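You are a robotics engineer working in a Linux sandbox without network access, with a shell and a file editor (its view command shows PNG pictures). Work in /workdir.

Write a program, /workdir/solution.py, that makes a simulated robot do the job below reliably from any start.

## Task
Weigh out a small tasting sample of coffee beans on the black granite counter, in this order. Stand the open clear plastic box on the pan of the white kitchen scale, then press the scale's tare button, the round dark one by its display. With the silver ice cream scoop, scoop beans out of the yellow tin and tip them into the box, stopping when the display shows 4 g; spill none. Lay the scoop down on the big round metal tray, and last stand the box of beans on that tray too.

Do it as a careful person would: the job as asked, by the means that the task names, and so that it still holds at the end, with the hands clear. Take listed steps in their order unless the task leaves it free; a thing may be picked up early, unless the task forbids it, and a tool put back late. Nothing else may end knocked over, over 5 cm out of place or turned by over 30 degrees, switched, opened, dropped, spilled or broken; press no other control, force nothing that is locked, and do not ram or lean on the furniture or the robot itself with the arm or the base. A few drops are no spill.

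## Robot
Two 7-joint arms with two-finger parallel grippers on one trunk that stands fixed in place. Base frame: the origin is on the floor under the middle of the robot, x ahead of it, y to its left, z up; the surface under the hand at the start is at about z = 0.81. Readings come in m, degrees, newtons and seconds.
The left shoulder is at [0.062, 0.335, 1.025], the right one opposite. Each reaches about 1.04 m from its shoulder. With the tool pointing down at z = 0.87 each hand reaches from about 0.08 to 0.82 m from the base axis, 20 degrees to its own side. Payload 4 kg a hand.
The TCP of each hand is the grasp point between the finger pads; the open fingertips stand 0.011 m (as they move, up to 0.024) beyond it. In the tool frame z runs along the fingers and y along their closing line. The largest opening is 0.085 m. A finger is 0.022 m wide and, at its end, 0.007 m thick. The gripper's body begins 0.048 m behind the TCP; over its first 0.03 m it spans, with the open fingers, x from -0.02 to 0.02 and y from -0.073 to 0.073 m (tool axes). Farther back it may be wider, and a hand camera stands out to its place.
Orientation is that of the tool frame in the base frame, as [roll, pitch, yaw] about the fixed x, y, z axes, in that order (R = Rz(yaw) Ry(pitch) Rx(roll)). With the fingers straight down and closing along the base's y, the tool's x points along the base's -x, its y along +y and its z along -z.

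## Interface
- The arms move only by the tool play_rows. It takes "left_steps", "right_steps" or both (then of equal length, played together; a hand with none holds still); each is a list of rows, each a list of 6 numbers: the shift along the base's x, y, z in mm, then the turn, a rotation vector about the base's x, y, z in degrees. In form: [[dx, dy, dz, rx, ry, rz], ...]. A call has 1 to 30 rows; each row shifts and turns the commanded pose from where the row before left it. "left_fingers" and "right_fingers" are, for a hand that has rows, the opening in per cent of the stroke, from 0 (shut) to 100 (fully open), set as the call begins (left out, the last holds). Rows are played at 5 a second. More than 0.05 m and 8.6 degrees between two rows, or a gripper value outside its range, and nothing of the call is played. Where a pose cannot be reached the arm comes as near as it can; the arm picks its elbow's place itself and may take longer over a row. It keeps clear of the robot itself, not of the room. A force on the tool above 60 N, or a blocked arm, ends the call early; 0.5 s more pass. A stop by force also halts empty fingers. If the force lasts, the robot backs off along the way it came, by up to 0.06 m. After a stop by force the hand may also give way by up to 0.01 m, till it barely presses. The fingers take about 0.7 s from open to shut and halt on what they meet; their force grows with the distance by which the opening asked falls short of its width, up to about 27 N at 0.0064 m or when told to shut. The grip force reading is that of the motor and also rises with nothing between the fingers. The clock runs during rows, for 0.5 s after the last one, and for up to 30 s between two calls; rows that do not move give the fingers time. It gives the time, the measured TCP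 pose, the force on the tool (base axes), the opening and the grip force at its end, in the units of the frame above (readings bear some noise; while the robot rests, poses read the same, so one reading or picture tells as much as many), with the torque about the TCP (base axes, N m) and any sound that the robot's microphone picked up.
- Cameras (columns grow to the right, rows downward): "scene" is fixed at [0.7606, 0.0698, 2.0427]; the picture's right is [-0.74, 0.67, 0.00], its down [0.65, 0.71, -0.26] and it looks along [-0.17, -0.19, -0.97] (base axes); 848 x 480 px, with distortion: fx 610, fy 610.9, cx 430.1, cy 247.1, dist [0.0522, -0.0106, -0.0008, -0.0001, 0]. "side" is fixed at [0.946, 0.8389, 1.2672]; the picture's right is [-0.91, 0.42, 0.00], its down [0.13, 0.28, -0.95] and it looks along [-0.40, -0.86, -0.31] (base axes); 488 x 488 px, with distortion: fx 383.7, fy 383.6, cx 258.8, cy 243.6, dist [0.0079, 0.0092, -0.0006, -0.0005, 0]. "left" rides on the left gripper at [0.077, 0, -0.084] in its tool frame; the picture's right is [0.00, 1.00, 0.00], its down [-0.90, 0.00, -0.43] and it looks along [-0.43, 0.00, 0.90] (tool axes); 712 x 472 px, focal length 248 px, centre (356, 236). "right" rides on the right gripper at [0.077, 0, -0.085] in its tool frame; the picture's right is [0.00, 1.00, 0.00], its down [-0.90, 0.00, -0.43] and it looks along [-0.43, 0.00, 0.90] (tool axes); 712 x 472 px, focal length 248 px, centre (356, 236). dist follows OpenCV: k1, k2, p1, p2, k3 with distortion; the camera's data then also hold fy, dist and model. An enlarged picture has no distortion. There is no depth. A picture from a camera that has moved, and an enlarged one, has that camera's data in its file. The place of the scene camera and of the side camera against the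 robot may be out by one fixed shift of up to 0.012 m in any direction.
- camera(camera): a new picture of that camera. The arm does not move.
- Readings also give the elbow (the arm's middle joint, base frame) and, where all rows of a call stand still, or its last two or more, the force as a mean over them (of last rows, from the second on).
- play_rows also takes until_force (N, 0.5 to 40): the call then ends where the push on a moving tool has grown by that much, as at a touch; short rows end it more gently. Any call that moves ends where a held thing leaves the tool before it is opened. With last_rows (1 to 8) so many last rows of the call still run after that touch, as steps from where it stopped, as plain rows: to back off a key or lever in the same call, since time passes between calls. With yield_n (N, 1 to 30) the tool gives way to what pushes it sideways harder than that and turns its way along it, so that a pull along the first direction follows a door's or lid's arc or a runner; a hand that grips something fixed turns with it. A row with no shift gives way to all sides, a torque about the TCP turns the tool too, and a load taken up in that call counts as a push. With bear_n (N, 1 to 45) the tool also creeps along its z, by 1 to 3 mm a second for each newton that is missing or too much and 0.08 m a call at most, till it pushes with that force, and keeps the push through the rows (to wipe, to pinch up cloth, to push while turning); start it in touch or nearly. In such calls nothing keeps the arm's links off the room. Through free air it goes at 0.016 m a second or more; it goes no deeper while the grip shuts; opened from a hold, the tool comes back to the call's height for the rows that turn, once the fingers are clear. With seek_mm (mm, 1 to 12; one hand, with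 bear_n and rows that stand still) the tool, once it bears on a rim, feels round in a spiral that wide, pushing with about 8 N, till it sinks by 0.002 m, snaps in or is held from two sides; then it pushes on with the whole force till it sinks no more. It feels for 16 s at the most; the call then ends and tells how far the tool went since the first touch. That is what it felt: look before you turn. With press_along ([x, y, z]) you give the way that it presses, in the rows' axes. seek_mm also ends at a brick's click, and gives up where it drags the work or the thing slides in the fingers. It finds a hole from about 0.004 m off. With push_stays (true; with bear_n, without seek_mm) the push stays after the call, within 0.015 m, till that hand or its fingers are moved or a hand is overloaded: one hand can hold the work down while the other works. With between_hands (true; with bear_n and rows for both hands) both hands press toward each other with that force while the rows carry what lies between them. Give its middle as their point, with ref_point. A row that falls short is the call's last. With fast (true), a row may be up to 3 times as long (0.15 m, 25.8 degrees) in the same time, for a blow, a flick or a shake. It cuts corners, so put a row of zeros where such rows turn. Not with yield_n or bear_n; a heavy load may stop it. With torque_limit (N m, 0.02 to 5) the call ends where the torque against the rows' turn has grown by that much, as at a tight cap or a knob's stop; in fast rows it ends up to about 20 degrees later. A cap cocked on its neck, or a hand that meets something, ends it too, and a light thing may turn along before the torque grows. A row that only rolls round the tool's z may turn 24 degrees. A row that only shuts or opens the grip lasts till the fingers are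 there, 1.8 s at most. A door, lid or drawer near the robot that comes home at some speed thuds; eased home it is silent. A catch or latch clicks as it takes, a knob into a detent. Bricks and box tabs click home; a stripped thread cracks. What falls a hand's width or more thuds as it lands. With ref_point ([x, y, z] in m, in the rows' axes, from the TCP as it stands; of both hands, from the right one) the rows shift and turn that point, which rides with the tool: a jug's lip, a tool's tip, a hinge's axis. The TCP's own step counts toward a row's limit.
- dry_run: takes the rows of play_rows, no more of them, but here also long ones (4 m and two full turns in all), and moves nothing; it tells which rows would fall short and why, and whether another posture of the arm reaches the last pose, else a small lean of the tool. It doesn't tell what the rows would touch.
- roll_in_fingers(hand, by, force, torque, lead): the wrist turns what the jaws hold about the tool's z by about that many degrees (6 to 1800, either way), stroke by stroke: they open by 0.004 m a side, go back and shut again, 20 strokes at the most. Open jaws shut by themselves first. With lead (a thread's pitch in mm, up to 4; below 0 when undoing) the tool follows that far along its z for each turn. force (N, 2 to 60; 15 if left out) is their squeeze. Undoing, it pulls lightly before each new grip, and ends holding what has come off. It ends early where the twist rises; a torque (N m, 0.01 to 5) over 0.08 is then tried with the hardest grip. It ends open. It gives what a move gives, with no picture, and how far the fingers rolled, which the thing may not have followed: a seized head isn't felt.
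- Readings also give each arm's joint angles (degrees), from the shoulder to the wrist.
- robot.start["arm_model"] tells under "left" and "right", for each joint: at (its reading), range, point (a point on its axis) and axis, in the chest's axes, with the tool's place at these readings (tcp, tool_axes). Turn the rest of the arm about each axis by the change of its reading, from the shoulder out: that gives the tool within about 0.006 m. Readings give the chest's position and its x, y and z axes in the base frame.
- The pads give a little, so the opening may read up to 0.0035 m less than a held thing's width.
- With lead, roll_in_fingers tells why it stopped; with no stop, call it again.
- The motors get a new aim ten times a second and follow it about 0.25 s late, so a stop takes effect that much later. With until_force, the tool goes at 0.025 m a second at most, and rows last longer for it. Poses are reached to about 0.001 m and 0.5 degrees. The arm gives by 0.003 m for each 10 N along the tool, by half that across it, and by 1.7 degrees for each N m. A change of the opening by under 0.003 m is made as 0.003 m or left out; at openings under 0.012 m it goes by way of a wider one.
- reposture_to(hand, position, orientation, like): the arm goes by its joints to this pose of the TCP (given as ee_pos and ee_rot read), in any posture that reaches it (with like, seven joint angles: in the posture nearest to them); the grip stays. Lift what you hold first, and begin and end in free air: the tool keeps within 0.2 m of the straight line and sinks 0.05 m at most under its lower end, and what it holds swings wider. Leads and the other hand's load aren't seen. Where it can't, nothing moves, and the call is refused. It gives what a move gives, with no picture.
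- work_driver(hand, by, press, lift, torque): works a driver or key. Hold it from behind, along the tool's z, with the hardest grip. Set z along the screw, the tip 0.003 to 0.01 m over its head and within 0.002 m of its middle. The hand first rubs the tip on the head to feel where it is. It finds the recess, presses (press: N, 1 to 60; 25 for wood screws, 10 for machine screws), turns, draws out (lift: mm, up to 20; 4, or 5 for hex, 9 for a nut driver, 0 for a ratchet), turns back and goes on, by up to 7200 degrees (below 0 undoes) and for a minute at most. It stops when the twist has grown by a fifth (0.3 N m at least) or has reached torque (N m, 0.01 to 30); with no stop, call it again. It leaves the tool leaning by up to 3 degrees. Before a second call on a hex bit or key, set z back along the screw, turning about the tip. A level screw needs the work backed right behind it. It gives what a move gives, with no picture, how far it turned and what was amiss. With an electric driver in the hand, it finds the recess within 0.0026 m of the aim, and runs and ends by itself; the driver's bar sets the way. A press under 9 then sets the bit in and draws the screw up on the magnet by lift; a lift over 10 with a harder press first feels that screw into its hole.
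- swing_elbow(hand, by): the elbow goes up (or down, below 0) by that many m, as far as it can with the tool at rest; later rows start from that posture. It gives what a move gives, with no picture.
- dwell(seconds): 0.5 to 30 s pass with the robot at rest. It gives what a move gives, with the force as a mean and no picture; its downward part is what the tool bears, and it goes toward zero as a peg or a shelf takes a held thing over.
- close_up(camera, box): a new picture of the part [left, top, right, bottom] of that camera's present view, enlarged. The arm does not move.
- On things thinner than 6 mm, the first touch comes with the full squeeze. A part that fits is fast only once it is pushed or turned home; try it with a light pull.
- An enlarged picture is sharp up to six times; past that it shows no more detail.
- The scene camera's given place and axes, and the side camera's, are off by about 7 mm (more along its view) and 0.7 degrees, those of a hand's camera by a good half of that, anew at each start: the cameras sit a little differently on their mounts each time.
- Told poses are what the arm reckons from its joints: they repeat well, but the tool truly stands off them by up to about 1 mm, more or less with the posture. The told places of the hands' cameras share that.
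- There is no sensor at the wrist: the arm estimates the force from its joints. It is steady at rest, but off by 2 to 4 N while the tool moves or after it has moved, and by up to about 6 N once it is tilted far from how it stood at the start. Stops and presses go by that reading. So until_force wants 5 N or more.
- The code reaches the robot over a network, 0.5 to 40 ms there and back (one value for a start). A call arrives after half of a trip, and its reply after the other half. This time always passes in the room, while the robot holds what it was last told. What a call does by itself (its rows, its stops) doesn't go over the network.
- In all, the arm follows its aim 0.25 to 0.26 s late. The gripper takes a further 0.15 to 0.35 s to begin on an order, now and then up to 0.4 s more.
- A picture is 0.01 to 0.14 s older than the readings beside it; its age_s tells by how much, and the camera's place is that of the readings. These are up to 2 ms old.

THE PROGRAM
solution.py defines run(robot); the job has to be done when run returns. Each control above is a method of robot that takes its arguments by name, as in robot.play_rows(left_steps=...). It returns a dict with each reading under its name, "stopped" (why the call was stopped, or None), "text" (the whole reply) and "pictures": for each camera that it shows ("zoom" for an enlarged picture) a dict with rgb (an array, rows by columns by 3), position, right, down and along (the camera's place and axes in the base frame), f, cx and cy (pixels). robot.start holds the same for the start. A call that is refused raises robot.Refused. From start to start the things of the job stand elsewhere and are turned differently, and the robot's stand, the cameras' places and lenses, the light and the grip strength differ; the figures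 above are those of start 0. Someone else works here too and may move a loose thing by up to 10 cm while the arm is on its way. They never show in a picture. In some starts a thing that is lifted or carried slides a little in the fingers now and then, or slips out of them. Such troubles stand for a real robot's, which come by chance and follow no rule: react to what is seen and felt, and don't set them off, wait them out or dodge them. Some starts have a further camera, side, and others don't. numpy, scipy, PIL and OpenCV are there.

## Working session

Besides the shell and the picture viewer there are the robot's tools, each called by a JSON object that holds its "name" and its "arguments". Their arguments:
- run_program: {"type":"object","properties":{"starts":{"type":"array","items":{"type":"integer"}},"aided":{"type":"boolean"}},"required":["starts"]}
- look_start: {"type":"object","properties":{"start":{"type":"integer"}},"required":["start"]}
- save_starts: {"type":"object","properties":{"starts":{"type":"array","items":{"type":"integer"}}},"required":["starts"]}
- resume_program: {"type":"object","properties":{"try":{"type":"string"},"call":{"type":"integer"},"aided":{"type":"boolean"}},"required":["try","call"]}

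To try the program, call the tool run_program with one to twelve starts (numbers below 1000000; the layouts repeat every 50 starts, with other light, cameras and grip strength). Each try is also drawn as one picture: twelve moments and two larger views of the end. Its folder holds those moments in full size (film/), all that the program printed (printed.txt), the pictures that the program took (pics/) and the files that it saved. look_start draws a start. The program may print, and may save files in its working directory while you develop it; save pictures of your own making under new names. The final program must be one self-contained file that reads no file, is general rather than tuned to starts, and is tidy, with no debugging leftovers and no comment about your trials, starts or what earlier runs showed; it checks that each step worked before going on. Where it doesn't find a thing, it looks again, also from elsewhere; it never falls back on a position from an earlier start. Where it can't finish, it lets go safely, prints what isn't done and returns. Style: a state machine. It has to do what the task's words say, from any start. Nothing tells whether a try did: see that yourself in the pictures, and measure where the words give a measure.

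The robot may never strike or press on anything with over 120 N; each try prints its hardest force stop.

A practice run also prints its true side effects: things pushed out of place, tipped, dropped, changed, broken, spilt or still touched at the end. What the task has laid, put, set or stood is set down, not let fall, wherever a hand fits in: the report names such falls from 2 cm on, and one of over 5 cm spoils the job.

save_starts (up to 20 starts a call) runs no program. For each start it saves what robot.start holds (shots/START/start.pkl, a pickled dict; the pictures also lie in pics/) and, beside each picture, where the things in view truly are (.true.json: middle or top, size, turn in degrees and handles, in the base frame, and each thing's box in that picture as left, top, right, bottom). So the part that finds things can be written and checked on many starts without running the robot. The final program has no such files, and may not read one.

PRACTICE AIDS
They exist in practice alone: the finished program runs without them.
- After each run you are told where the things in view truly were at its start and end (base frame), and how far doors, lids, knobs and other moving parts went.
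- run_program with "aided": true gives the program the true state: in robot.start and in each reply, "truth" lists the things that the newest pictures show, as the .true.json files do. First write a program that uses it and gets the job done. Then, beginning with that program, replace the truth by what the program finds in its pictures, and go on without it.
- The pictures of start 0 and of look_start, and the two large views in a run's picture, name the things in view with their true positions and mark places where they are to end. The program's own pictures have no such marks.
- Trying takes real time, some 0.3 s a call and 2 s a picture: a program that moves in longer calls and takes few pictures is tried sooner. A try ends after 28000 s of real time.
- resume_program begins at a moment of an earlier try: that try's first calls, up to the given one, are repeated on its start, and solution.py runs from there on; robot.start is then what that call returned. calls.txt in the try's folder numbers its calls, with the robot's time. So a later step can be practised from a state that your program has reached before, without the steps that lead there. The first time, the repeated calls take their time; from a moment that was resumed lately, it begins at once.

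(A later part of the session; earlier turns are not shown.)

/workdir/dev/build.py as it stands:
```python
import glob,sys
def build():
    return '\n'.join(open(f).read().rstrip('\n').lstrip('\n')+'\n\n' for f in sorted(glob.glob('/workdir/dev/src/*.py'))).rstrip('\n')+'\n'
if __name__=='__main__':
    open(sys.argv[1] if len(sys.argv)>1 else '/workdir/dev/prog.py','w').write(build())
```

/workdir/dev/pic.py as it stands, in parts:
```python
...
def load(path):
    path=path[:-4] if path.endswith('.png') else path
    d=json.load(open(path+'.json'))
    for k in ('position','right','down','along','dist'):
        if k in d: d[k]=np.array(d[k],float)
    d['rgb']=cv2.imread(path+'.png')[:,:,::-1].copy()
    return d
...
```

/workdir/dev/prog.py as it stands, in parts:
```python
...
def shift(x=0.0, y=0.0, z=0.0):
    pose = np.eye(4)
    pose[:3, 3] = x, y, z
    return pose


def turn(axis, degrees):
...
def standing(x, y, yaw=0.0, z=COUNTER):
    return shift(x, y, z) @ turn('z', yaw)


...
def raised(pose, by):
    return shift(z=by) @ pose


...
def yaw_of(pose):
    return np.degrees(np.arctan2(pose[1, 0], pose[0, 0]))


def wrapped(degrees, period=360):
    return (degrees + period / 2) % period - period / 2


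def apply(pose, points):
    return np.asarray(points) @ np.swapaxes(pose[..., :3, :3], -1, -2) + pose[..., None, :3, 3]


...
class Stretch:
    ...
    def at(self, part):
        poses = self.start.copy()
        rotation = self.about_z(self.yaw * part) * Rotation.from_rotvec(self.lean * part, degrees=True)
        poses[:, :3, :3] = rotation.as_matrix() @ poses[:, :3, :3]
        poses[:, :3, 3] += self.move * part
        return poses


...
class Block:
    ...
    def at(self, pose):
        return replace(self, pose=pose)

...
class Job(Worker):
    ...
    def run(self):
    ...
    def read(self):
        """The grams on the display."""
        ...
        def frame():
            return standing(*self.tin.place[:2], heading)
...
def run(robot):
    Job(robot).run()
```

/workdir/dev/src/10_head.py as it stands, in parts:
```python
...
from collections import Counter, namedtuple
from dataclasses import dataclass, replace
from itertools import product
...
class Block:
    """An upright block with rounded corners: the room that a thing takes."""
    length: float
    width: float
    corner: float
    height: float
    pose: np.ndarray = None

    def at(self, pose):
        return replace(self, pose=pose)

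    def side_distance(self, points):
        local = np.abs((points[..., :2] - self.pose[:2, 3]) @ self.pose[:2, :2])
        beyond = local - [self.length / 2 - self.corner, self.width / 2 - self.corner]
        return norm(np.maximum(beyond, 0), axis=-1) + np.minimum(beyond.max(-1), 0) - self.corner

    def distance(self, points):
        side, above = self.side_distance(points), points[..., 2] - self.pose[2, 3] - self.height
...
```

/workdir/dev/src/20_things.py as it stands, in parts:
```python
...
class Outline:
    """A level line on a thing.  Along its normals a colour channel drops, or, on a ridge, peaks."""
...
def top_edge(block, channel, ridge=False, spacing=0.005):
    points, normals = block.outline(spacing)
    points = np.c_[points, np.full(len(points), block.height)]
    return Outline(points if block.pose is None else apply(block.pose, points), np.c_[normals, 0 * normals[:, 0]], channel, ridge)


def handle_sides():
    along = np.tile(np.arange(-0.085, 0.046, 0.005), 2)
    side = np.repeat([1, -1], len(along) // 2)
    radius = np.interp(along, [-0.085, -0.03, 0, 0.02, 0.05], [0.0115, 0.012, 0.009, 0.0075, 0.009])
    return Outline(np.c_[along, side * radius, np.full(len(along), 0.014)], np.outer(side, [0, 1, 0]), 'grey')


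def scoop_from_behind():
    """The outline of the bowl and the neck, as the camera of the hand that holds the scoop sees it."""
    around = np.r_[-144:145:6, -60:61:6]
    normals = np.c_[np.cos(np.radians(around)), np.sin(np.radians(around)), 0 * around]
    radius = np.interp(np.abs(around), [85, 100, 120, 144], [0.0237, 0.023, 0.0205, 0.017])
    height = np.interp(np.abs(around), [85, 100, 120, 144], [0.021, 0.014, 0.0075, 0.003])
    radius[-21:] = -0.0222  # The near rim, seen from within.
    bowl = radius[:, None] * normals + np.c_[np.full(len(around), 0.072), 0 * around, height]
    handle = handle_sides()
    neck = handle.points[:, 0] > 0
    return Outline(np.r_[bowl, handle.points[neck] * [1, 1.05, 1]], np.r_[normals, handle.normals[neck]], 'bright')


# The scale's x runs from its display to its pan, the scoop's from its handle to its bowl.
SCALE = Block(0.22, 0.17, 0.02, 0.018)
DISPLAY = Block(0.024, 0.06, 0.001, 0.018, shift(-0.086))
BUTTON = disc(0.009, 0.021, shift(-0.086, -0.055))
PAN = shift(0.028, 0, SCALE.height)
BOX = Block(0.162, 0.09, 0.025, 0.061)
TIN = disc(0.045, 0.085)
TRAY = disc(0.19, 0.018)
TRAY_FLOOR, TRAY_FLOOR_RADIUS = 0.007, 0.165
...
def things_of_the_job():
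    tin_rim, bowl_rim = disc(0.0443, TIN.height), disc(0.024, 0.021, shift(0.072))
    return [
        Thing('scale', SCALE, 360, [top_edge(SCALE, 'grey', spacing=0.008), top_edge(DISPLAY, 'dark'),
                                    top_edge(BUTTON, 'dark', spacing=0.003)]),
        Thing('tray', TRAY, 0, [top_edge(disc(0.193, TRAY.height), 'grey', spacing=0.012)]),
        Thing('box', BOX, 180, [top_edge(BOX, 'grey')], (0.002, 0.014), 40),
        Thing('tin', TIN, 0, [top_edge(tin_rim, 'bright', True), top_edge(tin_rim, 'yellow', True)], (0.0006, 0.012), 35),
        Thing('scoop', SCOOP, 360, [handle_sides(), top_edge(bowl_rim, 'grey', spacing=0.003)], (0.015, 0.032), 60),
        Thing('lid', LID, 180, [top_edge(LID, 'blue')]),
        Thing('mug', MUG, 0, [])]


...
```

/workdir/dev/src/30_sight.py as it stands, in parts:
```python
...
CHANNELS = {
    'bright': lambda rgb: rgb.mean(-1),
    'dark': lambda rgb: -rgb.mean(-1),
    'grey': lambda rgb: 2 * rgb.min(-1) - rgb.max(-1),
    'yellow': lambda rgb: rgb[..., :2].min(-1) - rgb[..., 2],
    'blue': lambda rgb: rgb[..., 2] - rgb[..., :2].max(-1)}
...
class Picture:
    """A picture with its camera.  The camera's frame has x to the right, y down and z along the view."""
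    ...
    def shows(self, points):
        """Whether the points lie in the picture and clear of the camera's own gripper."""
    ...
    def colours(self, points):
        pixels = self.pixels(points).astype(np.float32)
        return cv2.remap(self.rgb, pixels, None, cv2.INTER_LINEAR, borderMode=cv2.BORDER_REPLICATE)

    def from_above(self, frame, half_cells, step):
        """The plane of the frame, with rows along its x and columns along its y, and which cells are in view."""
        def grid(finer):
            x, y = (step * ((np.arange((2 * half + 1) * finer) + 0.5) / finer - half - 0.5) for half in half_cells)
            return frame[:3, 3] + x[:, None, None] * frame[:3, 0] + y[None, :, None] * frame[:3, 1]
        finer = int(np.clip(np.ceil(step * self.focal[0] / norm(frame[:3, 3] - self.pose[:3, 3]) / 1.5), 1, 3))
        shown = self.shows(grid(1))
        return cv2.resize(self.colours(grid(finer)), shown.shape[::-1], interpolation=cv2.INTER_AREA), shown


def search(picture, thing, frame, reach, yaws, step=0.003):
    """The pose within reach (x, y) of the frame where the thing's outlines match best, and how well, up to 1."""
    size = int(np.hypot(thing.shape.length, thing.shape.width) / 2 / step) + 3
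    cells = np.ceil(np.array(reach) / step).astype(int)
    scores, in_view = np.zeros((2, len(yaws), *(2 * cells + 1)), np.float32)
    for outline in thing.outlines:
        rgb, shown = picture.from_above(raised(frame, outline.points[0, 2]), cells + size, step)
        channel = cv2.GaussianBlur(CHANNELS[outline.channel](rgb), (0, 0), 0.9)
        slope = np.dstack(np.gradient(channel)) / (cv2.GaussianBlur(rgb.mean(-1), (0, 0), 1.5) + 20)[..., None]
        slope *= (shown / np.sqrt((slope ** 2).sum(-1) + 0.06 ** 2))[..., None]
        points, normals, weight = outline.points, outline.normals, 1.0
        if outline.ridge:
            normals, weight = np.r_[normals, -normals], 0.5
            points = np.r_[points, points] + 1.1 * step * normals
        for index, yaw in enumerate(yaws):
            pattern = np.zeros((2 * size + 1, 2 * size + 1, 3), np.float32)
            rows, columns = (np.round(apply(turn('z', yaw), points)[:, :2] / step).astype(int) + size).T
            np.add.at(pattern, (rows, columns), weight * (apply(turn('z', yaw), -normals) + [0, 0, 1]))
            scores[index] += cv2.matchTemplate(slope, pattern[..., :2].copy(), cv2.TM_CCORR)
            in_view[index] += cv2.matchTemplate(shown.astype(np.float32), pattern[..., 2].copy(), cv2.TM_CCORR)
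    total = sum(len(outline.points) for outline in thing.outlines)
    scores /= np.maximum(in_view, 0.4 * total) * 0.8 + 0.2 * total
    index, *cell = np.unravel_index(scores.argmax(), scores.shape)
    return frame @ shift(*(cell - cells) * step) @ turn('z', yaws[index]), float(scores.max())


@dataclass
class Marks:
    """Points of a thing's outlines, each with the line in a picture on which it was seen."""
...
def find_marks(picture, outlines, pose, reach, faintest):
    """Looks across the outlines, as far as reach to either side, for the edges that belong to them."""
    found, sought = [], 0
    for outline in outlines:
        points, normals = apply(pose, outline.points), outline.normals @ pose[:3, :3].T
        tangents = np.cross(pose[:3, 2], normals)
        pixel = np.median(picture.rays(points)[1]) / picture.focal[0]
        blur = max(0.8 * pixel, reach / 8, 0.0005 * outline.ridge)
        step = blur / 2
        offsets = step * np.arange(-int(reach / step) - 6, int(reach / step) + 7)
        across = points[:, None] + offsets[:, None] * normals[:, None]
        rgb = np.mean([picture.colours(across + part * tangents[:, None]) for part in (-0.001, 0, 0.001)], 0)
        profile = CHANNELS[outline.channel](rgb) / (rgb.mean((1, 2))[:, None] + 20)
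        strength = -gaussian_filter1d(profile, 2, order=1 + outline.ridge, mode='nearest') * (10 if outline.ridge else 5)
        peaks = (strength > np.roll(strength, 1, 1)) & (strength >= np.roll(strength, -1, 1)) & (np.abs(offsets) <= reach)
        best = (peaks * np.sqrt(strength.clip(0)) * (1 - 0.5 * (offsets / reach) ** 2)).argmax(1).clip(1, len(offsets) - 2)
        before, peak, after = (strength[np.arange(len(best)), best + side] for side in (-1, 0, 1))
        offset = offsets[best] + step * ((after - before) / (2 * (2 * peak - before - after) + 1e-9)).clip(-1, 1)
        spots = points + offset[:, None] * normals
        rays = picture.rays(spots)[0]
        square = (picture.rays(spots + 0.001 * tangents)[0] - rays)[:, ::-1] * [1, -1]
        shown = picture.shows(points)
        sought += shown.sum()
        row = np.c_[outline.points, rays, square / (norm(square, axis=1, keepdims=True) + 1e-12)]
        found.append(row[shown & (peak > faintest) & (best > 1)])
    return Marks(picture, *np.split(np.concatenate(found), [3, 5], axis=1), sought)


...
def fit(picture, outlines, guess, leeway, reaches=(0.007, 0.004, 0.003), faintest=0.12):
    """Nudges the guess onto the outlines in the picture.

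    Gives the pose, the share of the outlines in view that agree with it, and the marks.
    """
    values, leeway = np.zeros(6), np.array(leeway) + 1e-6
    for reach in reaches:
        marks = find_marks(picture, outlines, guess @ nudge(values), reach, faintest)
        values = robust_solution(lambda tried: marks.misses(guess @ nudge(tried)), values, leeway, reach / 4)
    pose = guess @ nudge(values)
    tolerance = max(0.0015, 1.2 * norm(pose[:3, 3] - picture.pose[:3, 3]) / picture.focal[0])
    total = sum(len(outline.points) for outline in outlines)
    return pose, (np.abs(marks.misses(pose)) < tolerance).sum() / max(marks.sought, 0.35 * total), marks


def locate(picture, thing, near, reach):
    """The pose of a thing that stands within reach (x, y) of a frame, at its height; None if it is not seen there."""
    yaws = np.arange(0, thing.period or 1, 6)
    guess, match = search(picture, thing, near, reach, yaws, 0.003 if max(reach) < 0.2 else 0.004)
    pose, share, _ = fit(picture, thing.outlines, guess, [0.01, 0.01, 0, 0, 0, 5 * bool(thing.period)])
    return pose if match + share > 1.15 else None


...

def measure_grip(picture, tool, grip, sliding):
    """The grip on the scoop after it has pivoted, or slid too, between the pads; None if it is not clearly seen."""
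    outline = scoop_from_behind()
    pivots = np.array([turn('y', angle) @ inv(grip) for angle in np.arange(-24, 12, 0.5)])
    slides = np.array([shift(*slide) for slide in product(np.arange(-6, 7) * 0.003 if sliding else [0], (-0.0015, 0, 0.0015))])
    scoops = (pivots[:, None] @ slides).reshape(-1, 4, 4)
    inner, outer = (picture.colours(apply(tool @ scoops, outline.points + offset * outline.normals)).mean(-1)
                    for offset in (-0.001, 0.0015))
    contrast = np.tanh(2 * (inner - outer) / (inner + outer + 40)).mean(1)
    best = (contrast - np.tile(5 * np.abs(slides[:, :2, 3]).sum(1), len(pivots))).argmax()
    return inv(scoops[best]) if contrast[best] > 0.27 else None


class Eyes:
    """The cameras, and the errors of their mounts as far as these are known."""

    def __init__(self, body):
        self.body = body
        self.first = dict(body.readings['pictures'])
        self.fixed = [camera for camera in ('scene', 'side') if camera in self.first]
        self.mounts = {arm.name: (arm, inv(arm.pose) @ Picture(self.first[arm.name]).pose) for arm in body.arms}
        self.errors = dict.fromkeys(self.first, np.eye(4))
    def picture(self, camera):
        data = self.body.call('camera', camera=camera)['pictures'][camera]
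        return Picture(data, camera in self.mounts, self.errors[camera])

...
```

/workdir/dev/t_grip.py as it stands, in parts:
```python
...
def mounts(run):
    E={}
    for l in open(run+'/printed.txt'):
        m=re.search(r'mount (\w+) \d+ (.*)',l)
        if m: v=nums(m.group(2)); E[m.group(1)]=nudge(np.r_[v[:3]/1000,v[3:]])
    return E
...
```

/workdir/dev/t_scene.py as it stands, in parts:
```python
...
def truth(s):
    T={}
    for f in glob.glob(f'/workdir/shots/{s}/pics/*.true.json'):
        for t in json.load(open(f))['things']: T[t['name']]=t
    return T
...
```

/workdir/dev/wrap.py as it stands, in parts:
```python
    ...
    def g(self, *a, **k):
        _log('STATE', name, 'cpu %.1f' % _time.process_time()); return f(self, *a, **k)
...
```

View /tmp/a.png

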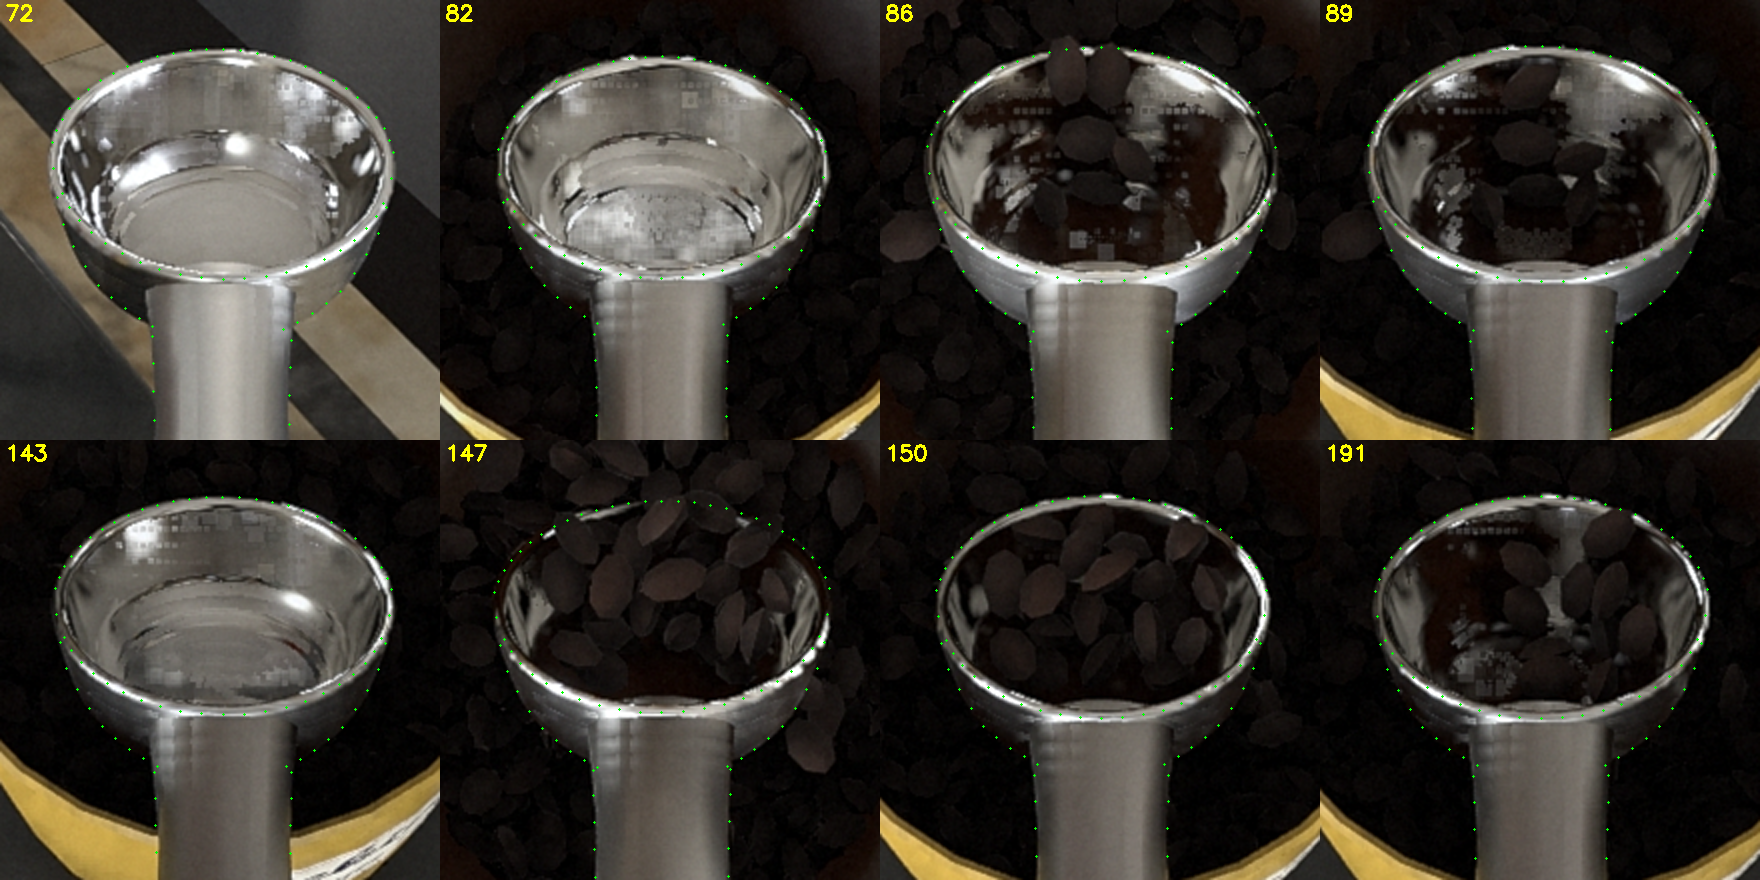

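```bash
cd /workdir/dev; python - <<'EOF'
import re
p='src/20_things.py'; s=open(p).read()
a=s.index('def scoop_from_behind'); b=s.index("# The scale's x runs")
s=s[:a]+'''def scoop_from_behind():
    """The outline of the bowl and the neck, and the near rim, as the camera of the hand that holds the scoop sees them."""
    def ring(around, radius, sunk):
        normals = np.c_[np.cos(np.radians(around)), np.sin(np.radians(around)), 0 * around]
        points = np.reshape(radius, (-1, 1)) * normals
        points[:, 2] = 0.056 * points[:, 0] - sunk
        return points + [0.071, 0, 0.0191], normals
    around, knots = np.arange(-144, 145, 6), [85, 100, 120, 144]
    bowl, normals = ring(around, np.interp(np.abs(around), knots, [0.0239, 0.0231, 0.02, 0.0161]),
                         np.interp(np.abs(around), knots, [0, 0.007, 0.0135, 0.018]))
    handle = handle_sides()
    neck = handle.points[:, 0] > 0
    return [Outline(np.r_[bowl, handle.points[neck] * [1, 1.08, 1]], np.r_[normals, handle.normals[neck]], 'bright'),
            Outline(*ring(np.arange(110, 251, 7), 0.0232, 0), 'bright', ridge=True)]


'''+s[b:]
open(p,'w').write(s)

p='src/30_sight.py'; s=open(p).read()
a=s.index('def search('); b=s.index('@dataclass\nclass Marks')
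s=s[:a]+'''def doubled(vectors):
    """Level vectors with their angles doubled and their lengths squared, so that opposite ones become alike."""
    x, y = vectors[..., 0], vectors[..., 1]
    return np.stack([x * x - y * y, 2 * x * y], -1)


def search(picture, thing, frame, reach, yaws, step=0.003, faint=False):
    """The pose within reach (x, y) of the frame where the thing's outlines match best, and how well, up to 1.

    On light ground outlines are faint, and may be lighter or darker than it.
    """
    size = int(np.hypot(thing.shape.length, thing.shape.width) / 2 / step) + 3
    cells = np.ceil(np.array(reach) / step).astype(int)
    scores, in_view = np.zeros((2, len(yaws), *(2 * cells + 1)), np.float32)
    for outline in thing.outlines:
        rgb, shown = picture.from_above(raised(frame, outline.points[0, 2]), cells + size, step)
        channel = cv2.GaussianBlur(CHANNELS['bright' if faint else outline.channel](rgb), (0, 0), 0.9)
        slope = np.dstack(np.gradient(channel)) / (cv2.GaussianBlur(rgb.mean(-1), (0, 0), 1.5) + 20)[..., None]
        slope *= (shown / np.sqrt((slope ** 2).sum(-1) + (0.005 if faint else 0.06) ** 2))[..., None]
        if faint:
            slope = cv2.GaussianBlur(doubled(slope), (0, 0), 0.8)
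        points, normals, weight = outline.points, outline.normals, 1.0
        if outline.ridge:
            normals, weight = np.r_[normals, -normals], 0.5
            points = np.r_[points, points] + 1.1 * step * normals
        for index, yaw in enumerate(yaws):
            pattern = np.zeros((2 * size + 1, 2 * size + 1, 3), np.float32)
            rows, columns = (np.round(apply(turn('z', yaw), points)[:, :2] / step).astype(int) + size).T
            inward = apply(turn('z', yaw), -normals)[:, :2]
            np.add.at(pattern, (rows, columns), weight * np.c_[doubled(inward) if faint else inward, np.ones(len(rows))])
            scores[index] += cv2.matchTemplate(slope, pattern[..., :2].copy(), cv2.TM_CCORR)
            in_view[index] += cv2.matchTemplate(shown.astype(np.float32), pattern[..., 2].copy(), cv2.TM_CCORR)
    total = sum(len(outline.points) for outline in thing.outlines)
    scores /= np.maximum(in_view, 0.4 * total) * 0.8 + 0.2 * total
    index, *cell = np.unravel_index(scores.argmax(), scores.shape)
    return frame @ shift(*(cell - cells) * step) @ turn('z', yaws[index]), float(scores.max())


'''+s[b:]
a=s.index('def measure_grip('); b=s.index('class Eyes')
s=s[:a]+'''def measure_grip(picture, tool, grip):
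    """The grip on the scoop, which may have pivoted or slid between the pads; None if it is not clearly seen."""
    outlines = scoop_from_behind()
    scoops = np.array([tool @ turn('y', pivot) @ inv(grip) @ shift(y=aside)
                       for pivot, aside in product(np.arange(-24, 12, 0.5), (-0.0015, 0, 0.0015))])
    inner, outer = (picture.colours(apply(scoops, outlines[0].points + offset * outlines[0].normals)).mean(-1)
                    for offset in (-0.001, 0.0015))
    guess = scoops[np.tanh(2 * (inner - outer) / (inner + outer + 40)).mean(1).argmax()]
    pose, share, _ = fit(picture, outlines, guess, [0.004, 0.001, 0.004, 0, 2, 0], (0.003, 0.002, 0.0012))
    return inv(pose) @ tool if share > 0.8 else None


'''+s[b:]
open(p,'w').write(s)
EOF
python build.py; cat > t_faint.py <<'EOF'
from t_grip import *
import os,time
T={t.name:t for t in things_of_the_job()}
def test(run,thing,truth,files):
    E=mounts(run)
    for f in files:
        cam=f.split('_')[1]; p=Picture(load(f'{run}/pics/{f}'),cam!='scene',E[cam]); out=f
        for step in (0.002,0.003):
          for reach in (0.1,):
            t0=time.time(); pose,m=search(p,T[thing],standing(*truth[:2,3],0,truth[2,3])@shift(0.013,-0.011),(reach,reach),np.arange(1,T[thing].period,4),step,True)
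            out+='  | %.2f %s %4.0f %.1fs'%(m,np.round(1000*(pose-truth)[:2,3]),wrapped(yaw_of(pose)-yaw_of(truth),T[thing].period),time.time()-t0)
        print(out,'%.2f'%p.shows(apply(truth,np.concatenate([o.points for o in T[thing].outlines]))).mean())
def files(run,a,b,cams=('right','left','scene')): return [f[:-4] for f in sorted(os.listdir(run+'/pics')) if f.endswith('.png') and a<=int(f[:3])<=b and f[4:-4] in cams]
if __name__=='__main__':
  r='/workdir/runs/014_start12'
  print('box'); test(r,'box',standing(0.598,-0.043,90,0.828),files(r,40,52)+files(r,76,76)+files(r,200,236))
  print('scoop'); test(r,'scoop',standing(0.7,-0.469,-60,0.817),files(r,211,211)+files(r,230,250,('scene',)))
  print('no scoop'); test(r,'scoop',standing(0.79,-0.445,-60,0.817),files(r,0,30,('scene',)))
  print('no box'); test(r,'box',standing(0.598,-0.043,90,0.828),files(r,0,30)); test(r,'box',standing(0.79,-0.445,-60,0.817),files(r,0,300,('scene',)))
  r='/workdir/runs/014_start8'
  print('box'); test(r,'box',standing(0.598,-0.149,90,0.828),files(r,44,53)+files(r,255,285))
  print('scoop'); test(r,'scoop',standing(0.688,-0.524,-81,0.817),files(r,248,253)+files(r,255,290,('scene',)))
EOF
python t_faint.py
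```

```text
box
041_right  | 0.92 [-1.  1.]   -1 0.2s  | 0.85 [-2.  1.]   -1 0.1s 1.00
044_right  | 0.72 [-63. -51.]  -89 0.2s  | 0.73 [-65. -53.]  -89 0.1s 0.00
050_right  | 0.84 [-1.  1.]   -1 0.2s  | 0.77 [-2.  1.]   -1 0.1s 0.90
076_right  | 0.70 [7. 5.]    3 0.2s  | 0.69 [7. 1.]   -1 0.1s 0.76
203_scene  | 0.84 [-85.   5.]   -1 0.2s  | 0.83 [-83.   4.]   -1 0.1s 1.00
211_left  | 0.00 [ -87. -111.]  -89 0.2s  | 0.00 [ -89. -113.]  -89 0.1s 0.00
213_left  | 0.73 [-35.  47.]  -89 0.2s  | 0.76 [-38.  46.]  -89 0.1s 0.26
225_right  | 0.74 [ 3. -3.]   -1 0.2s  | 0.70 [4. 1.]   -1 0.1s 0.62
227_right  | 0.53 [ 5. -1.]   -5 0.2s  | 0.52 [-11. -14.]  -89 0.1s 1.00
230_right  | 0.74 [ 3. -3.]   -1 0.2s  | 0.70 [4. 1.]   -1 0.1s 0.62
232_right  | 0.52 [ 5. -1.]   -5 0.2s  | 0.53 [-11. -14.]  -89 0.1s 1.00
234_scene  | 0.86 [-85.   5.]   -1 0.2s  | 0.85 [-83.   4.]   -1 0.1s 1.00
236_right  | 0.72 [-1.  1.]   -1 0.2s  | 0.69 [1. 1.]   -1 0.1s 0.74
scoop
211_left  | 0.62 [9. 3.]   -3 0.8s  | 0.65 [-71. -53.] -179 0.5s 0.74
234_scene  | 0.63 [13.  3.]   -3 0.8s  | 0.62 [16.  1.]   -3 0.5s 1.00
245_scene  | 0.65 [13.  3.]   -3 0.8s  | 0.64 [16.  1.]   -3 0.5s 1.00
no scoop
000_scene  | 0.29 [107.  61.]  149 0.8s  | 0.36 [103.  61.]  153 0.5s 1.00
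005_scene  | 0.33 [63. 89.]   33 0.8s  | 0.33 [103.  61.]  153 0.5s 1.00
026_scene  | 0.31 [67. 81.]   33 0.8s  | 0.34 [103.  61.]  153 0.5s 1.00
no box
000_left  | 0.58 [-73.   5.]   87 0.2s  | 0.62 [-71.   4.]  -89 0.1s 0.48
000_right  | 0.61 [ 73. -91.]    3 0.1s  | 0.61 [ 73. -89.]    3 0.1s 1.00
000_scene  | 0.63 [-85.   5.]   -1 0.2s  | 0.62 [-86.   4.]   -1 0.1s 1.00
005_scene  | 0.64 [35.  5.]   -1 0.1s  | 0.64 [37.  7.]   -1 0.1s 1.00
009_left  | 0.56 [-29. -21.]   87 0.3s  | 0.58 [-32.  22.]  -89 0.1s 1.00
011_left  | 0.57 [-27. -21.]   87 0.2s  | 0.56 [-32. -20.]  -89 0.1s 0.93
014_left  | 0.60 [-45.  37.]  -89 0.3s  | 0.62 [-47.  34.]  -89 0.1s 1.00
018_right  | 0.57 [-29. -23.]   87 0.2s  | 0.59 [-32. -20.]  -89 0.1s 0.90
021_right  | 0.57 [97. -1.]   -1 0.2s  | 0.57 [-32.  22.]  -89 0.1s 0.95
024_right  | 0.56 [-29. -23.]   87 0.2s  | 0.57 [-32.  19.]  -89 0.1s 1.00
026_scene  | 0.63 [37.  5.]    3 0.2s  | 0.64 [37.  7.]   -1 0.1s 1.00
028_right  | 0.46 [ -57. -111.]  -85 0.1s  | 0.49 [ -59. -113.]  -85 0.1s 0.00
000_scene  | 0.38 [ 81. -89.]  -83 0.2s  | 0.43 [109.  91.]    5 0.1s 1.00
005_scene  | 0.39 [113.  89.]   -3 0.2s  | 0.44 [112.  91.]   -3 0.1s 1.00
026_scene  | 0.38 [113.  89.]   -7 0.2s  | 0.42 [112.  91.]   -3 0.1s 1.00
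203_scene  | 0.37 [113.  89.]   -3 0.2s  | 0.43 [112.  91.]   -3 0.1s 1.00
234_scene  | 0.37 [113.  89.]   -3 0.2s  | 0.44 [112.  91.]   -3 0.1s 1.00
245_scene  | 0.37 [-87. -65.]   -7 0.2s  | 0.41 [112.  91.]   -3 0.1s 1.00
255_scene  | 0.37 [113.  89.]   -3 0.2s  | 0.41 [112.  91.]   -3 0.1s 1.00
box
044_right  | 0.89 [-3.  3.]   -1 0.3s  | 0.85 [-2.  4.]   -1 0.1s 1.00
047_right  | 0.69 [-67. -53.]  -89 0.2s  | 0.69 [-68. -53.]  -89 0.1s 0.00
053_right  | 0.79 [-3.  3.]   -1 0.2s  | 0.75 [-2.  4.]   -1 0.1s 0.83
256_right  | 0.75 [5. 7.]   -1 0.2s  | 0.73 [7. 7.]   -1 0.1s 0.50
258_right  | 0.67 [-9.  5.]    7 0.2s  | 0.66 [-8.  7.]   11 0.1s 0.54
260_right  | 0.69 [13.  1.]   -1 0.2s  | 0.69 [7. 4.]   -1 0.1s 0.96
262_scene  | 0.72 [-85.  13.]   -1 0.2s  | 0.77 [ 4. 10.]   -1 0.1s 1.00
264_right  | 0.74 [5. 7.]   -1 0.2s  | 0.73 [7. 7.]   -1 0.1s 0.52
266_scene  | 0.73 [ 5. 11.]   -1 0.2s  | 0.77 [ 4. 10.]   -1 0.1s 1.00
268_right  | 0.76 [5. 7.]   -1 0.3s  | 0.74 [7. 7.]   -1 0.1s 0.52
270_right  | 0.68 [-9.  5.]    7 0.2s  | 0.65 [-11.   4.]   11 0.1s 0.55
272_right  | 0.68 [13.  1.]   -1 0.2s  | 0.70 [7. 4.]   -1 0.1s 0.93
274_scene  | 0.72 [ 5. 11.]   -1 0.2s  | 0.77 [ 4. 10.]   -1 0.1s 1.00
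276_right  | 0.68 [1. 3.]   -1 0.3s  | 0.69 [4. 4.]   -1 0.1s 0.63
283_scene  | 0.72 [ 3. 11.]   -1 0.2s  | 0.77 [ 4. 10.]   -1 0.1s 1.00
285_right  | 0.67 [1. 3.]   -1 0.3s  | 0.66 [4. 4.]   -1 0.1s 0.63
scoop
250_right  | 0.00 [ -87. -111.]   82 1.0s  | 0.00 [ -89. -113.]   82 0.5s 0.00
252_right  | 0.17 [-87.  89.] -110 0.8s  | 0.17 [-89.  85.] -110 0.5s 0.00
262_scene  | 0.66 [15.  1.]   -2 0.8s  | 0.68 [13.  1.]   -2 0.5s 1.00
266_scene  | 0.66 [13.  1.]   -2 1.0s  | 0.68 [13.  1.]   -2 0.6s 1.00
274_scene  | 0.66 [13.  1.]   -2 0.9s  | 0.68 [13.  1.]   -2 0.5s 1.00
283_scene  | 0.66 [15.  1.]   -2 0.9s  | 0.68 [13.  1.]   -2 0.6s 1.00
```

```bash
cd /workdir/dev; cat > t_box.py <<'EOF'
from t_faint import *
ims=[]
for r,truth,fs in (('/workdir/runs/014_start12',standing(0.598,-0.043,90,0.828),['041_right','050_right','076_right','225_right','227_right','234_scene']),('/workdir/runs/014_start8',standing(0.598,-0.149,90,0.828),['044_right','256_right','258_right','260_right','276_right','262_scene'])):
    E=mounts(r)
    for f in fs:
        cam=f.split('_')[1]; p=Picture(load(f'{r}/pics/{f}'),cam!='scene',E[cam])
        rgb,sh=p.from_above(raised(truth,0.061),(220,140),0.0005); g=rgb.mean(-1); m=np.median(g[100:340,60:220])
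        im=np.uint8(np.clip((g/m-0.7)*600,0,255)); im=cv2.cvtColor(im,cv2.COLOR_GRAY2BGR)
        for q in T['box'].outlines[0].points[::2]: cv2.circle(im,(int(round(140+q[1]/0.0005)),int(round(220+q[0]/0.0005))),1,(0,0,255),-1)
        cv2.putText(im,f,(5,20),0,0.6,(0,255,255),2); ims.append(im)
cv2.imwrite('/tmp/a.png',np.vstack([np.hstack(ims[k:k+6]) for k in (0,6)]))
EOF
python t_box.py
```

```text
(no output)
```

View /tmp/a.png

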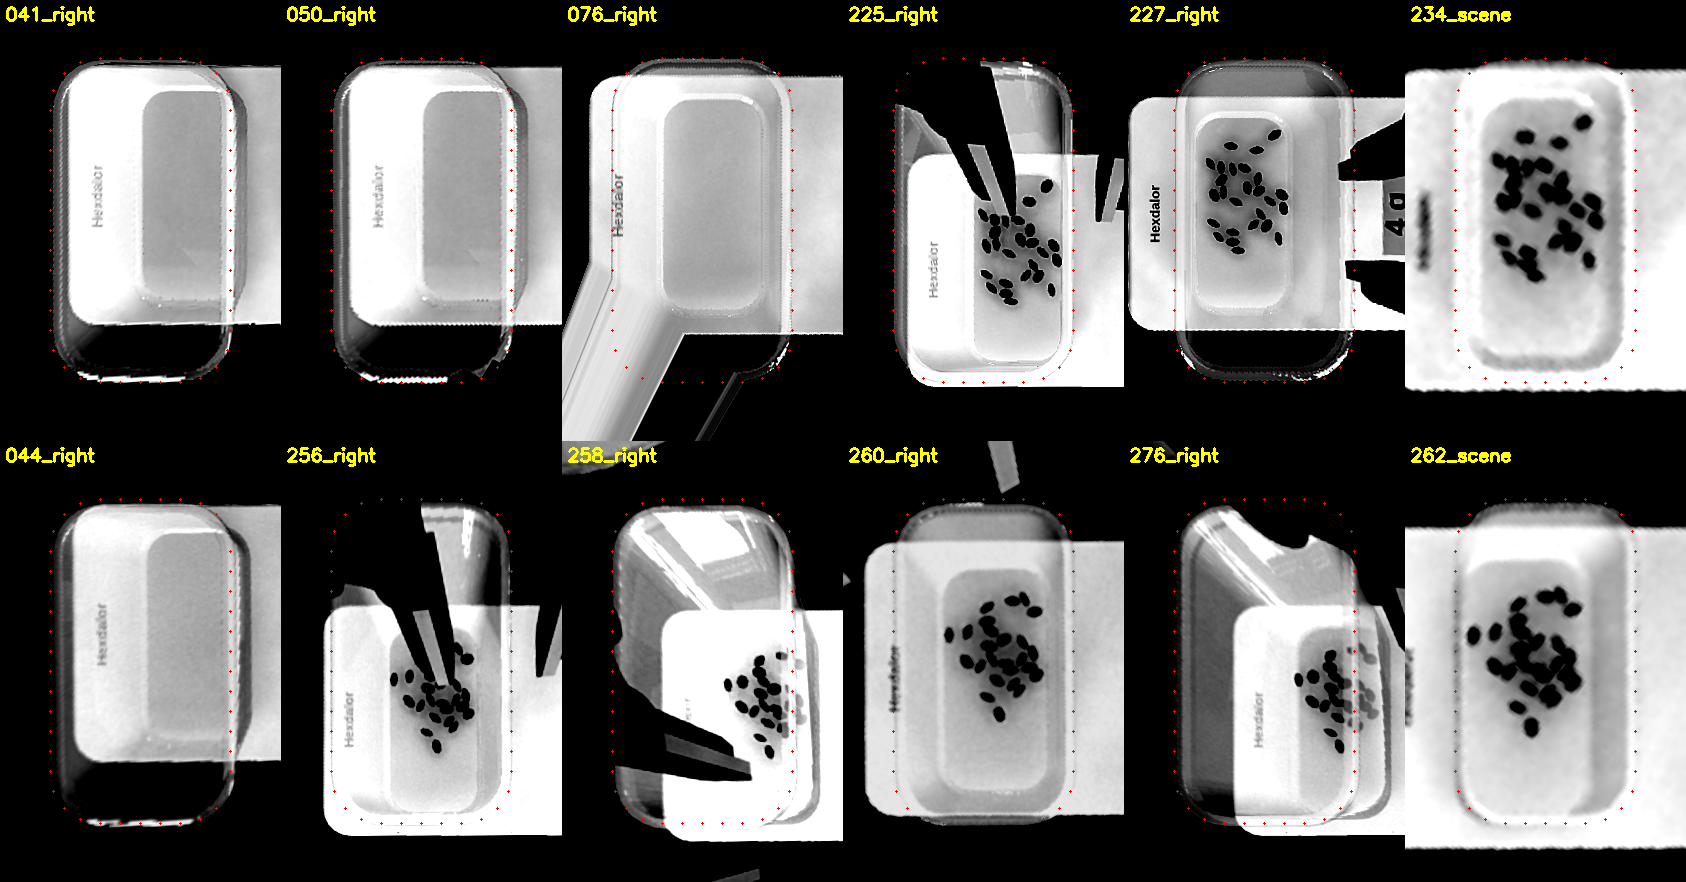

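```bash
cd /workdir/dev; python - <<'EOF'
p='src/30_sight.py'; s=open(p).read()
s=s.replace('''def search(picture, thing, frame, reach, yaws, step=0.003, faint=False):
    """The pose within reach (x, y) of the frame where the thing's outlines match best, and how well, up to 1.

    On light ground outlines are faint, and may be lighter or darker than it.
    """
''','''def search(picture, thing, frame, reach, yaws, step=0.003, support=None):
    """The pose within reach (x, y) of the frame where the thing's outlines match best, and how well, up to 1.

    On a light support the outlines are faint, and lighter or darker than it; the support's own edge does not count.
    """
    faint = support is not None
    outlines = thing.outlines + (thing.faint_outlines if faint else [])
''')
s=s.replace('''    for outline in thing.outlines:
        rgb, shown = picture.from_above(raised(frame, outline.points[0, 2]), cells + size, step)
''','''    for outline in outlines:
        rgb, shown = picture.from_above(raised(frame, outline.points[0, 2]), cells + size, step, support)
''')
s=s.replace('''    total = sum(len(outline.points) for outline in thing.outlines)
    scores /=''','''    total = sum(len(outline.points) for outline in outlines)
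    scores /=''')
s=s.replace('''    def from_above(self, frame, half_cells, step):
        """The plane of the frame, with rows along its x and columns along its y, and which cells are in view."""''','''    def from_above(self, frame, half_cells, step, block=None):
        """The frame's plane, rows along its x and columns along its y, and the cells in view and not on the block's edge."""''')
s=s.replace('''        shown = self.shows(grid(1))
''','''        shown = self.shows(grid(1))
        if block is not None:
            eye, top = self.pose[:3, 3], block.pose[2, 3] + block.height
            shown &= np.abs(block.side_distance(eye + (grid(1) - eye) * (eye[2] - top) / (eye[2] - frame[2, 3]))) > 0.007
''')
open(p,'w').write(s)
p='src/20_things.py'; s=open(p).read()
s=s.replace('''    pose: np.ndarray = None

    @property
    def block(self):''','''    faint_outlines: list = field(default_factory=list)  # Further ones that show on light ground.
    pose: np.ndarray = None

    @property
    def block(self):''')
s=s.replace("(0.002, 0.014), 40),","(0.002, 0.014), 40, [top_edge(BOX_FLOOR, 'grey')]),")
s=s.replace("BOX = Block(0.162, 0.09, 0.025, 0.061)\n","BOX = Block(0.162, 0.09, 0.025, 0.061)\nBOX_FLOOR = Block(0.134, 0.062, 0.015, 0.002)\n")
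open(p,'w').write(s)
p='src/10_head.py'; s=open(p).read()
s=s.replace("import dataclass, replace","import dataclass, field, replace")
open(p,'w').write(s)
s=open('t_faint.py').read()
s=s.replace("def test(run,thing,truth,files):","def test(run,thing,truth,files):\n    sup={('12',828):SCALE.at(standing(0.57,-0.042)),('12',817):TRAY.at(standing(0.791,-0.445)),('t8',828):SCALE.at(standing(0.57,-0.15)),('t8',817):TRAY.at(standing(0.779,-0.526))}[run[-2:],round(truth[2,3]*1000)]")
s=s.replace("step,True)","step,sup)").replace("T[thing].period,4)","T[thing].period,3)").replace("np.arange(1,","np.arange(0,")
open('t_faint.py','w').write(s)
s=open('t_box.py').read()
s=s.replace("raised(truth,0.061)","raised(truth,0.002)").replace("outlines[0]","faint_outlines[0]")
open('t_box.py','w').write(s)
EOF
python build.py; python t_faint.py; python t_box.py
```

```text
box
041_right  | 0.84 [1. 1.]    0 0.4s  | 0.81 [1. 1.]    0 0.3s 1.00
044_right  | 0.37 [-37. -63.]  -90 0.4s  | 0.37 [-38. -65.]  -90 0.3s 0.00
050_right  | 0.79 [1. 1.]    0 0.8s  | 0.75 [1. 1.]    0 0.3s 0.90
076_right  | 0.57 [-1. -1.]    0 0.4s  | 0.51 [4. 1.]    0 0.3s 0.76
203_scene  | 0.68 [-1.  1.]    0 0.4s  | 0.62 [1. 1.]    0 0.3s 1.00
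211_left  | 0.00 [ -87. -111.]  -90 0.4s  | 0.00 [ -89. -113.]  -90 0.3s 0.00
213_left  | 0.35 [37. 41.]  -84 0.4s  | 0.34 [19. 37.]   84 0.3s 0.26
225_right  | 0.65 [-1. -7.]    0 0.4s  | 0.61 [ 1. -8.]    3 0.3s 0.62
227_right  | 0.59 [-1.  1.]    0 0.6s  | 0.50 [-2.  1.]   -3 0.5s 1.00
230_right  | 0.65 [ 1. -7.]    0 0.8s  | 0.60 [  1. -17.]    3 0.5s 0.62
232_right  | 0.58 [-1.  1.]    0 0.6s  | 0.48 [-2.  1.]   -3 0.3s 1.00
234_scene  | 0.66 [-1. -3.]    0 0.4s  | 0.58 [ 1. -5.]    0 0.3s 1.00
236_right  | 0.69 [1. 1.]    0 0.4s  | 0.64 [1. 1.]    3 0.3s 0.74
scoop
211_left  | 0.62 [9. 3.]   -3 1.5s  | 0.57 [7. 1.]    3 0.8s 0.74
234_scene  | 0.64 [15.  1.]   -6 1.1s  | 0.65 [16.  1.]   -6 0.7s 1.00
245_scene  | 0.65 [15.  1.]   -6 1.3s  | 0.66 [16.  1.]   -6 1.3s 1.00
no scoop
000_scene  | 0.29 [ 113. -111.]  -51 1.3s  | 0.36 [ 115. -113.]  -78 0.7s 1.00
005_scene  | 0.34 [63. 89.]   36 1.2s  | 0.34 [ 115. -113.]  -60 0.9s 1.00
026_scene  | 0.31 [67. 81.]   33 1.3s  | 0.34 [ 115. -110.]  105 0.7s 1.00
no box
000_left  | 0.37 [-81.  65.]  -87 0.4s  | 0.39 [-86.  67.]  -87 0.3s 0.48
000_right  | 0.32 [-9. 71.]  -21 0.4s  | 0.37 [-89.  91.]  -18 0.3s 1.00
000_scene  | 0.26 [47. 13.]    3 0.4s  | 0.30 [ 49. -14.]   -3 0.4s 1.00
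005_scene  | 0.26 [49. 13.]    6 0.4s  | 0.28 [49. 13.]    3 0.3s 1.00
009_left  | 0.26 [-67.  -5.]    0 0.5s  | 0.28 [-65.  -5.]   -3 0.3s 1.00
011_left  | 0.30 [113. -39.]   27 0.4s  | 0.34 [112. -35.]   24 0.3s 0.93
014_left  | 0.24 [  97. -107.]  -33 0.4s  | 0.28 [  97. -107.]  -33 0.3s 1.00
018_right  | 0.23 [109. -35.]   15 0.5s  | 0.25 [115.   7.]   12 0.4s 0.90
021_right  | 0.27 [-69.  -3.]    0 0.4s  | 0.35 [106.  37.]    3 0.3s 0.95
024_right  | 0.25 [107. -43.]    0 0.5s  | 0.31 [103.  31.]    3 0.3s 1.00
026_scene  | 0.26 [49. -5.]   -3 0.4s  | 0.31 [49.  1.]    0 0.3s 1.00
028_right  | 0.26 [ -85. -111.]  -78 0.4s  | 0.36 [ -83. -113.]  -81 0.3s 0.00
000_scene  | 0.27 [101.  89.]   -3 0.4s  | 0.33 [115.  91.]    0 0.3s 1.00
005_scene  | 0.26 [101.  87.]   -3 0.4s  | 0.31 [115.  91.]    0 0.3s 1.00
026_scene  | 0.26 [-15. -97.]   24 0.4s  | 0.33 [115.  91.]    0 0.3s 1.00
203_scene  | 0.27 [-13. -99.]   24 0.4s  | 0.34 [115.  91.]    0 0.3s 1.00
234_scene  | 0.32 [-83. -77.]   27 0.4s  | 0.34 [115.  91.]    0 0.3s 1.00
245_scene  | 0.31 [-87. -67.]   24 0.4s  | 0.34 [-89. -68.]   21 0.3s 1.00
255_scene  | 0.32 [-83. -59.]    0 0.4s  | 0.35 [-83. -59.]    0 0.3s 1.00
box
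044_right  | 0.80 [1. 3.]    0 0.4s  | 0.77 [-2.  4.]    0 0.3s 1.00
047_right  | 0.27 [-59. -45.]  -84 0.4s  | 0.32 [-68. -47.]  -90 0.3s 0.00
053_right  | 0.75 [1. 5.]    0 0.6s  | 0.71 [1. 4.]    0 0.3s 0.83
256_right  | 0.48 [ 1. -5.]    3 0.4s  | 0.47 [ 1. -5.]    3 0.3s 0.50
258_right  | 0.58 [1. 1.]   -3 0.4s  | 0.55 [1. 1.]   -3 0.3s 0.54
260_right  | 0.60 [3. 3.]    0 0.5s  | 0.54 [4. 4.]   -3 0.3s 0.96
262_scene  | 0.62 [ 3. -1.]    0 0.4s  | 0.58 [ 7. -2.]    0 0.3s 1.00
264_right  | 0.46 [ 1. -5.]    3 0.4s  | 0.45 [ 1. -5.]    3 0.3s 0.52
266_scene  | 0.62 [ 3. -1.]    0 0.5s  | 0.60 [ 7. -2.]   -3 0.3s 1.00
268_right  | 0.46 [ 1. -5.]    3 0.4s  | 0.44 [ 1. -5.]    3 0.3s 0.52
270_right  | 0.58 [1. 1.]   -3 0.4s  | 0.55 [1. 1.]   -3 0.3s 0.55
272_right  | 0.58 [3. 3.]    0 0.4s  | 0.53 [4. 4.]    0 0.3s 0.93
274_scene  | 0.62 [ 3. -1.]    0 0.4s  | 0.59 [ 7. -2.]   -3 0.3s 1.00
276_right  | 0.65 [1. 3.]    0 0.4s  | 0.60 [1. 7.]    0 0.3s 0.63
283_scene  | 0.62 [ 3. -1.]    0 0.4s  | 0.59 [ 7. -2.]    0 0.3s 1.00
285_right  | 0.65 [1. 3.]    0 0.5s  | 0.60 [1. 1.]    0 0.3s 0.63
scoop
250_right  | 0.00 [ -87. -111.]   81 1.5s  | 0.00 [ -89. -113.]   81 0.8s 0.00
252_right  | 0.17 [-87.  87.] -108 1.1s  | 0.18 [-89.  82.] -111 0.6s 0.00
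262_scene  | 0.68 [15.  1.]   -3 1.1s  | 0.67 [16.  1.]   -3 0.7s 1.00
266_scene  | 0.69 [15.  1.]   -3 1.4s  | 0.67 [16.  1.]   -3 0.7s 1.00
274_scene  | 0.69 [15.  1.]   -3 1.1s  | 0.68 [16.  1.]   -3 0.8s 1.00
283_scene  | 0.69 [15.  1.]   -3 1.3s  | 0.68 [16.  1.]   -3 0.7s 1.00
```

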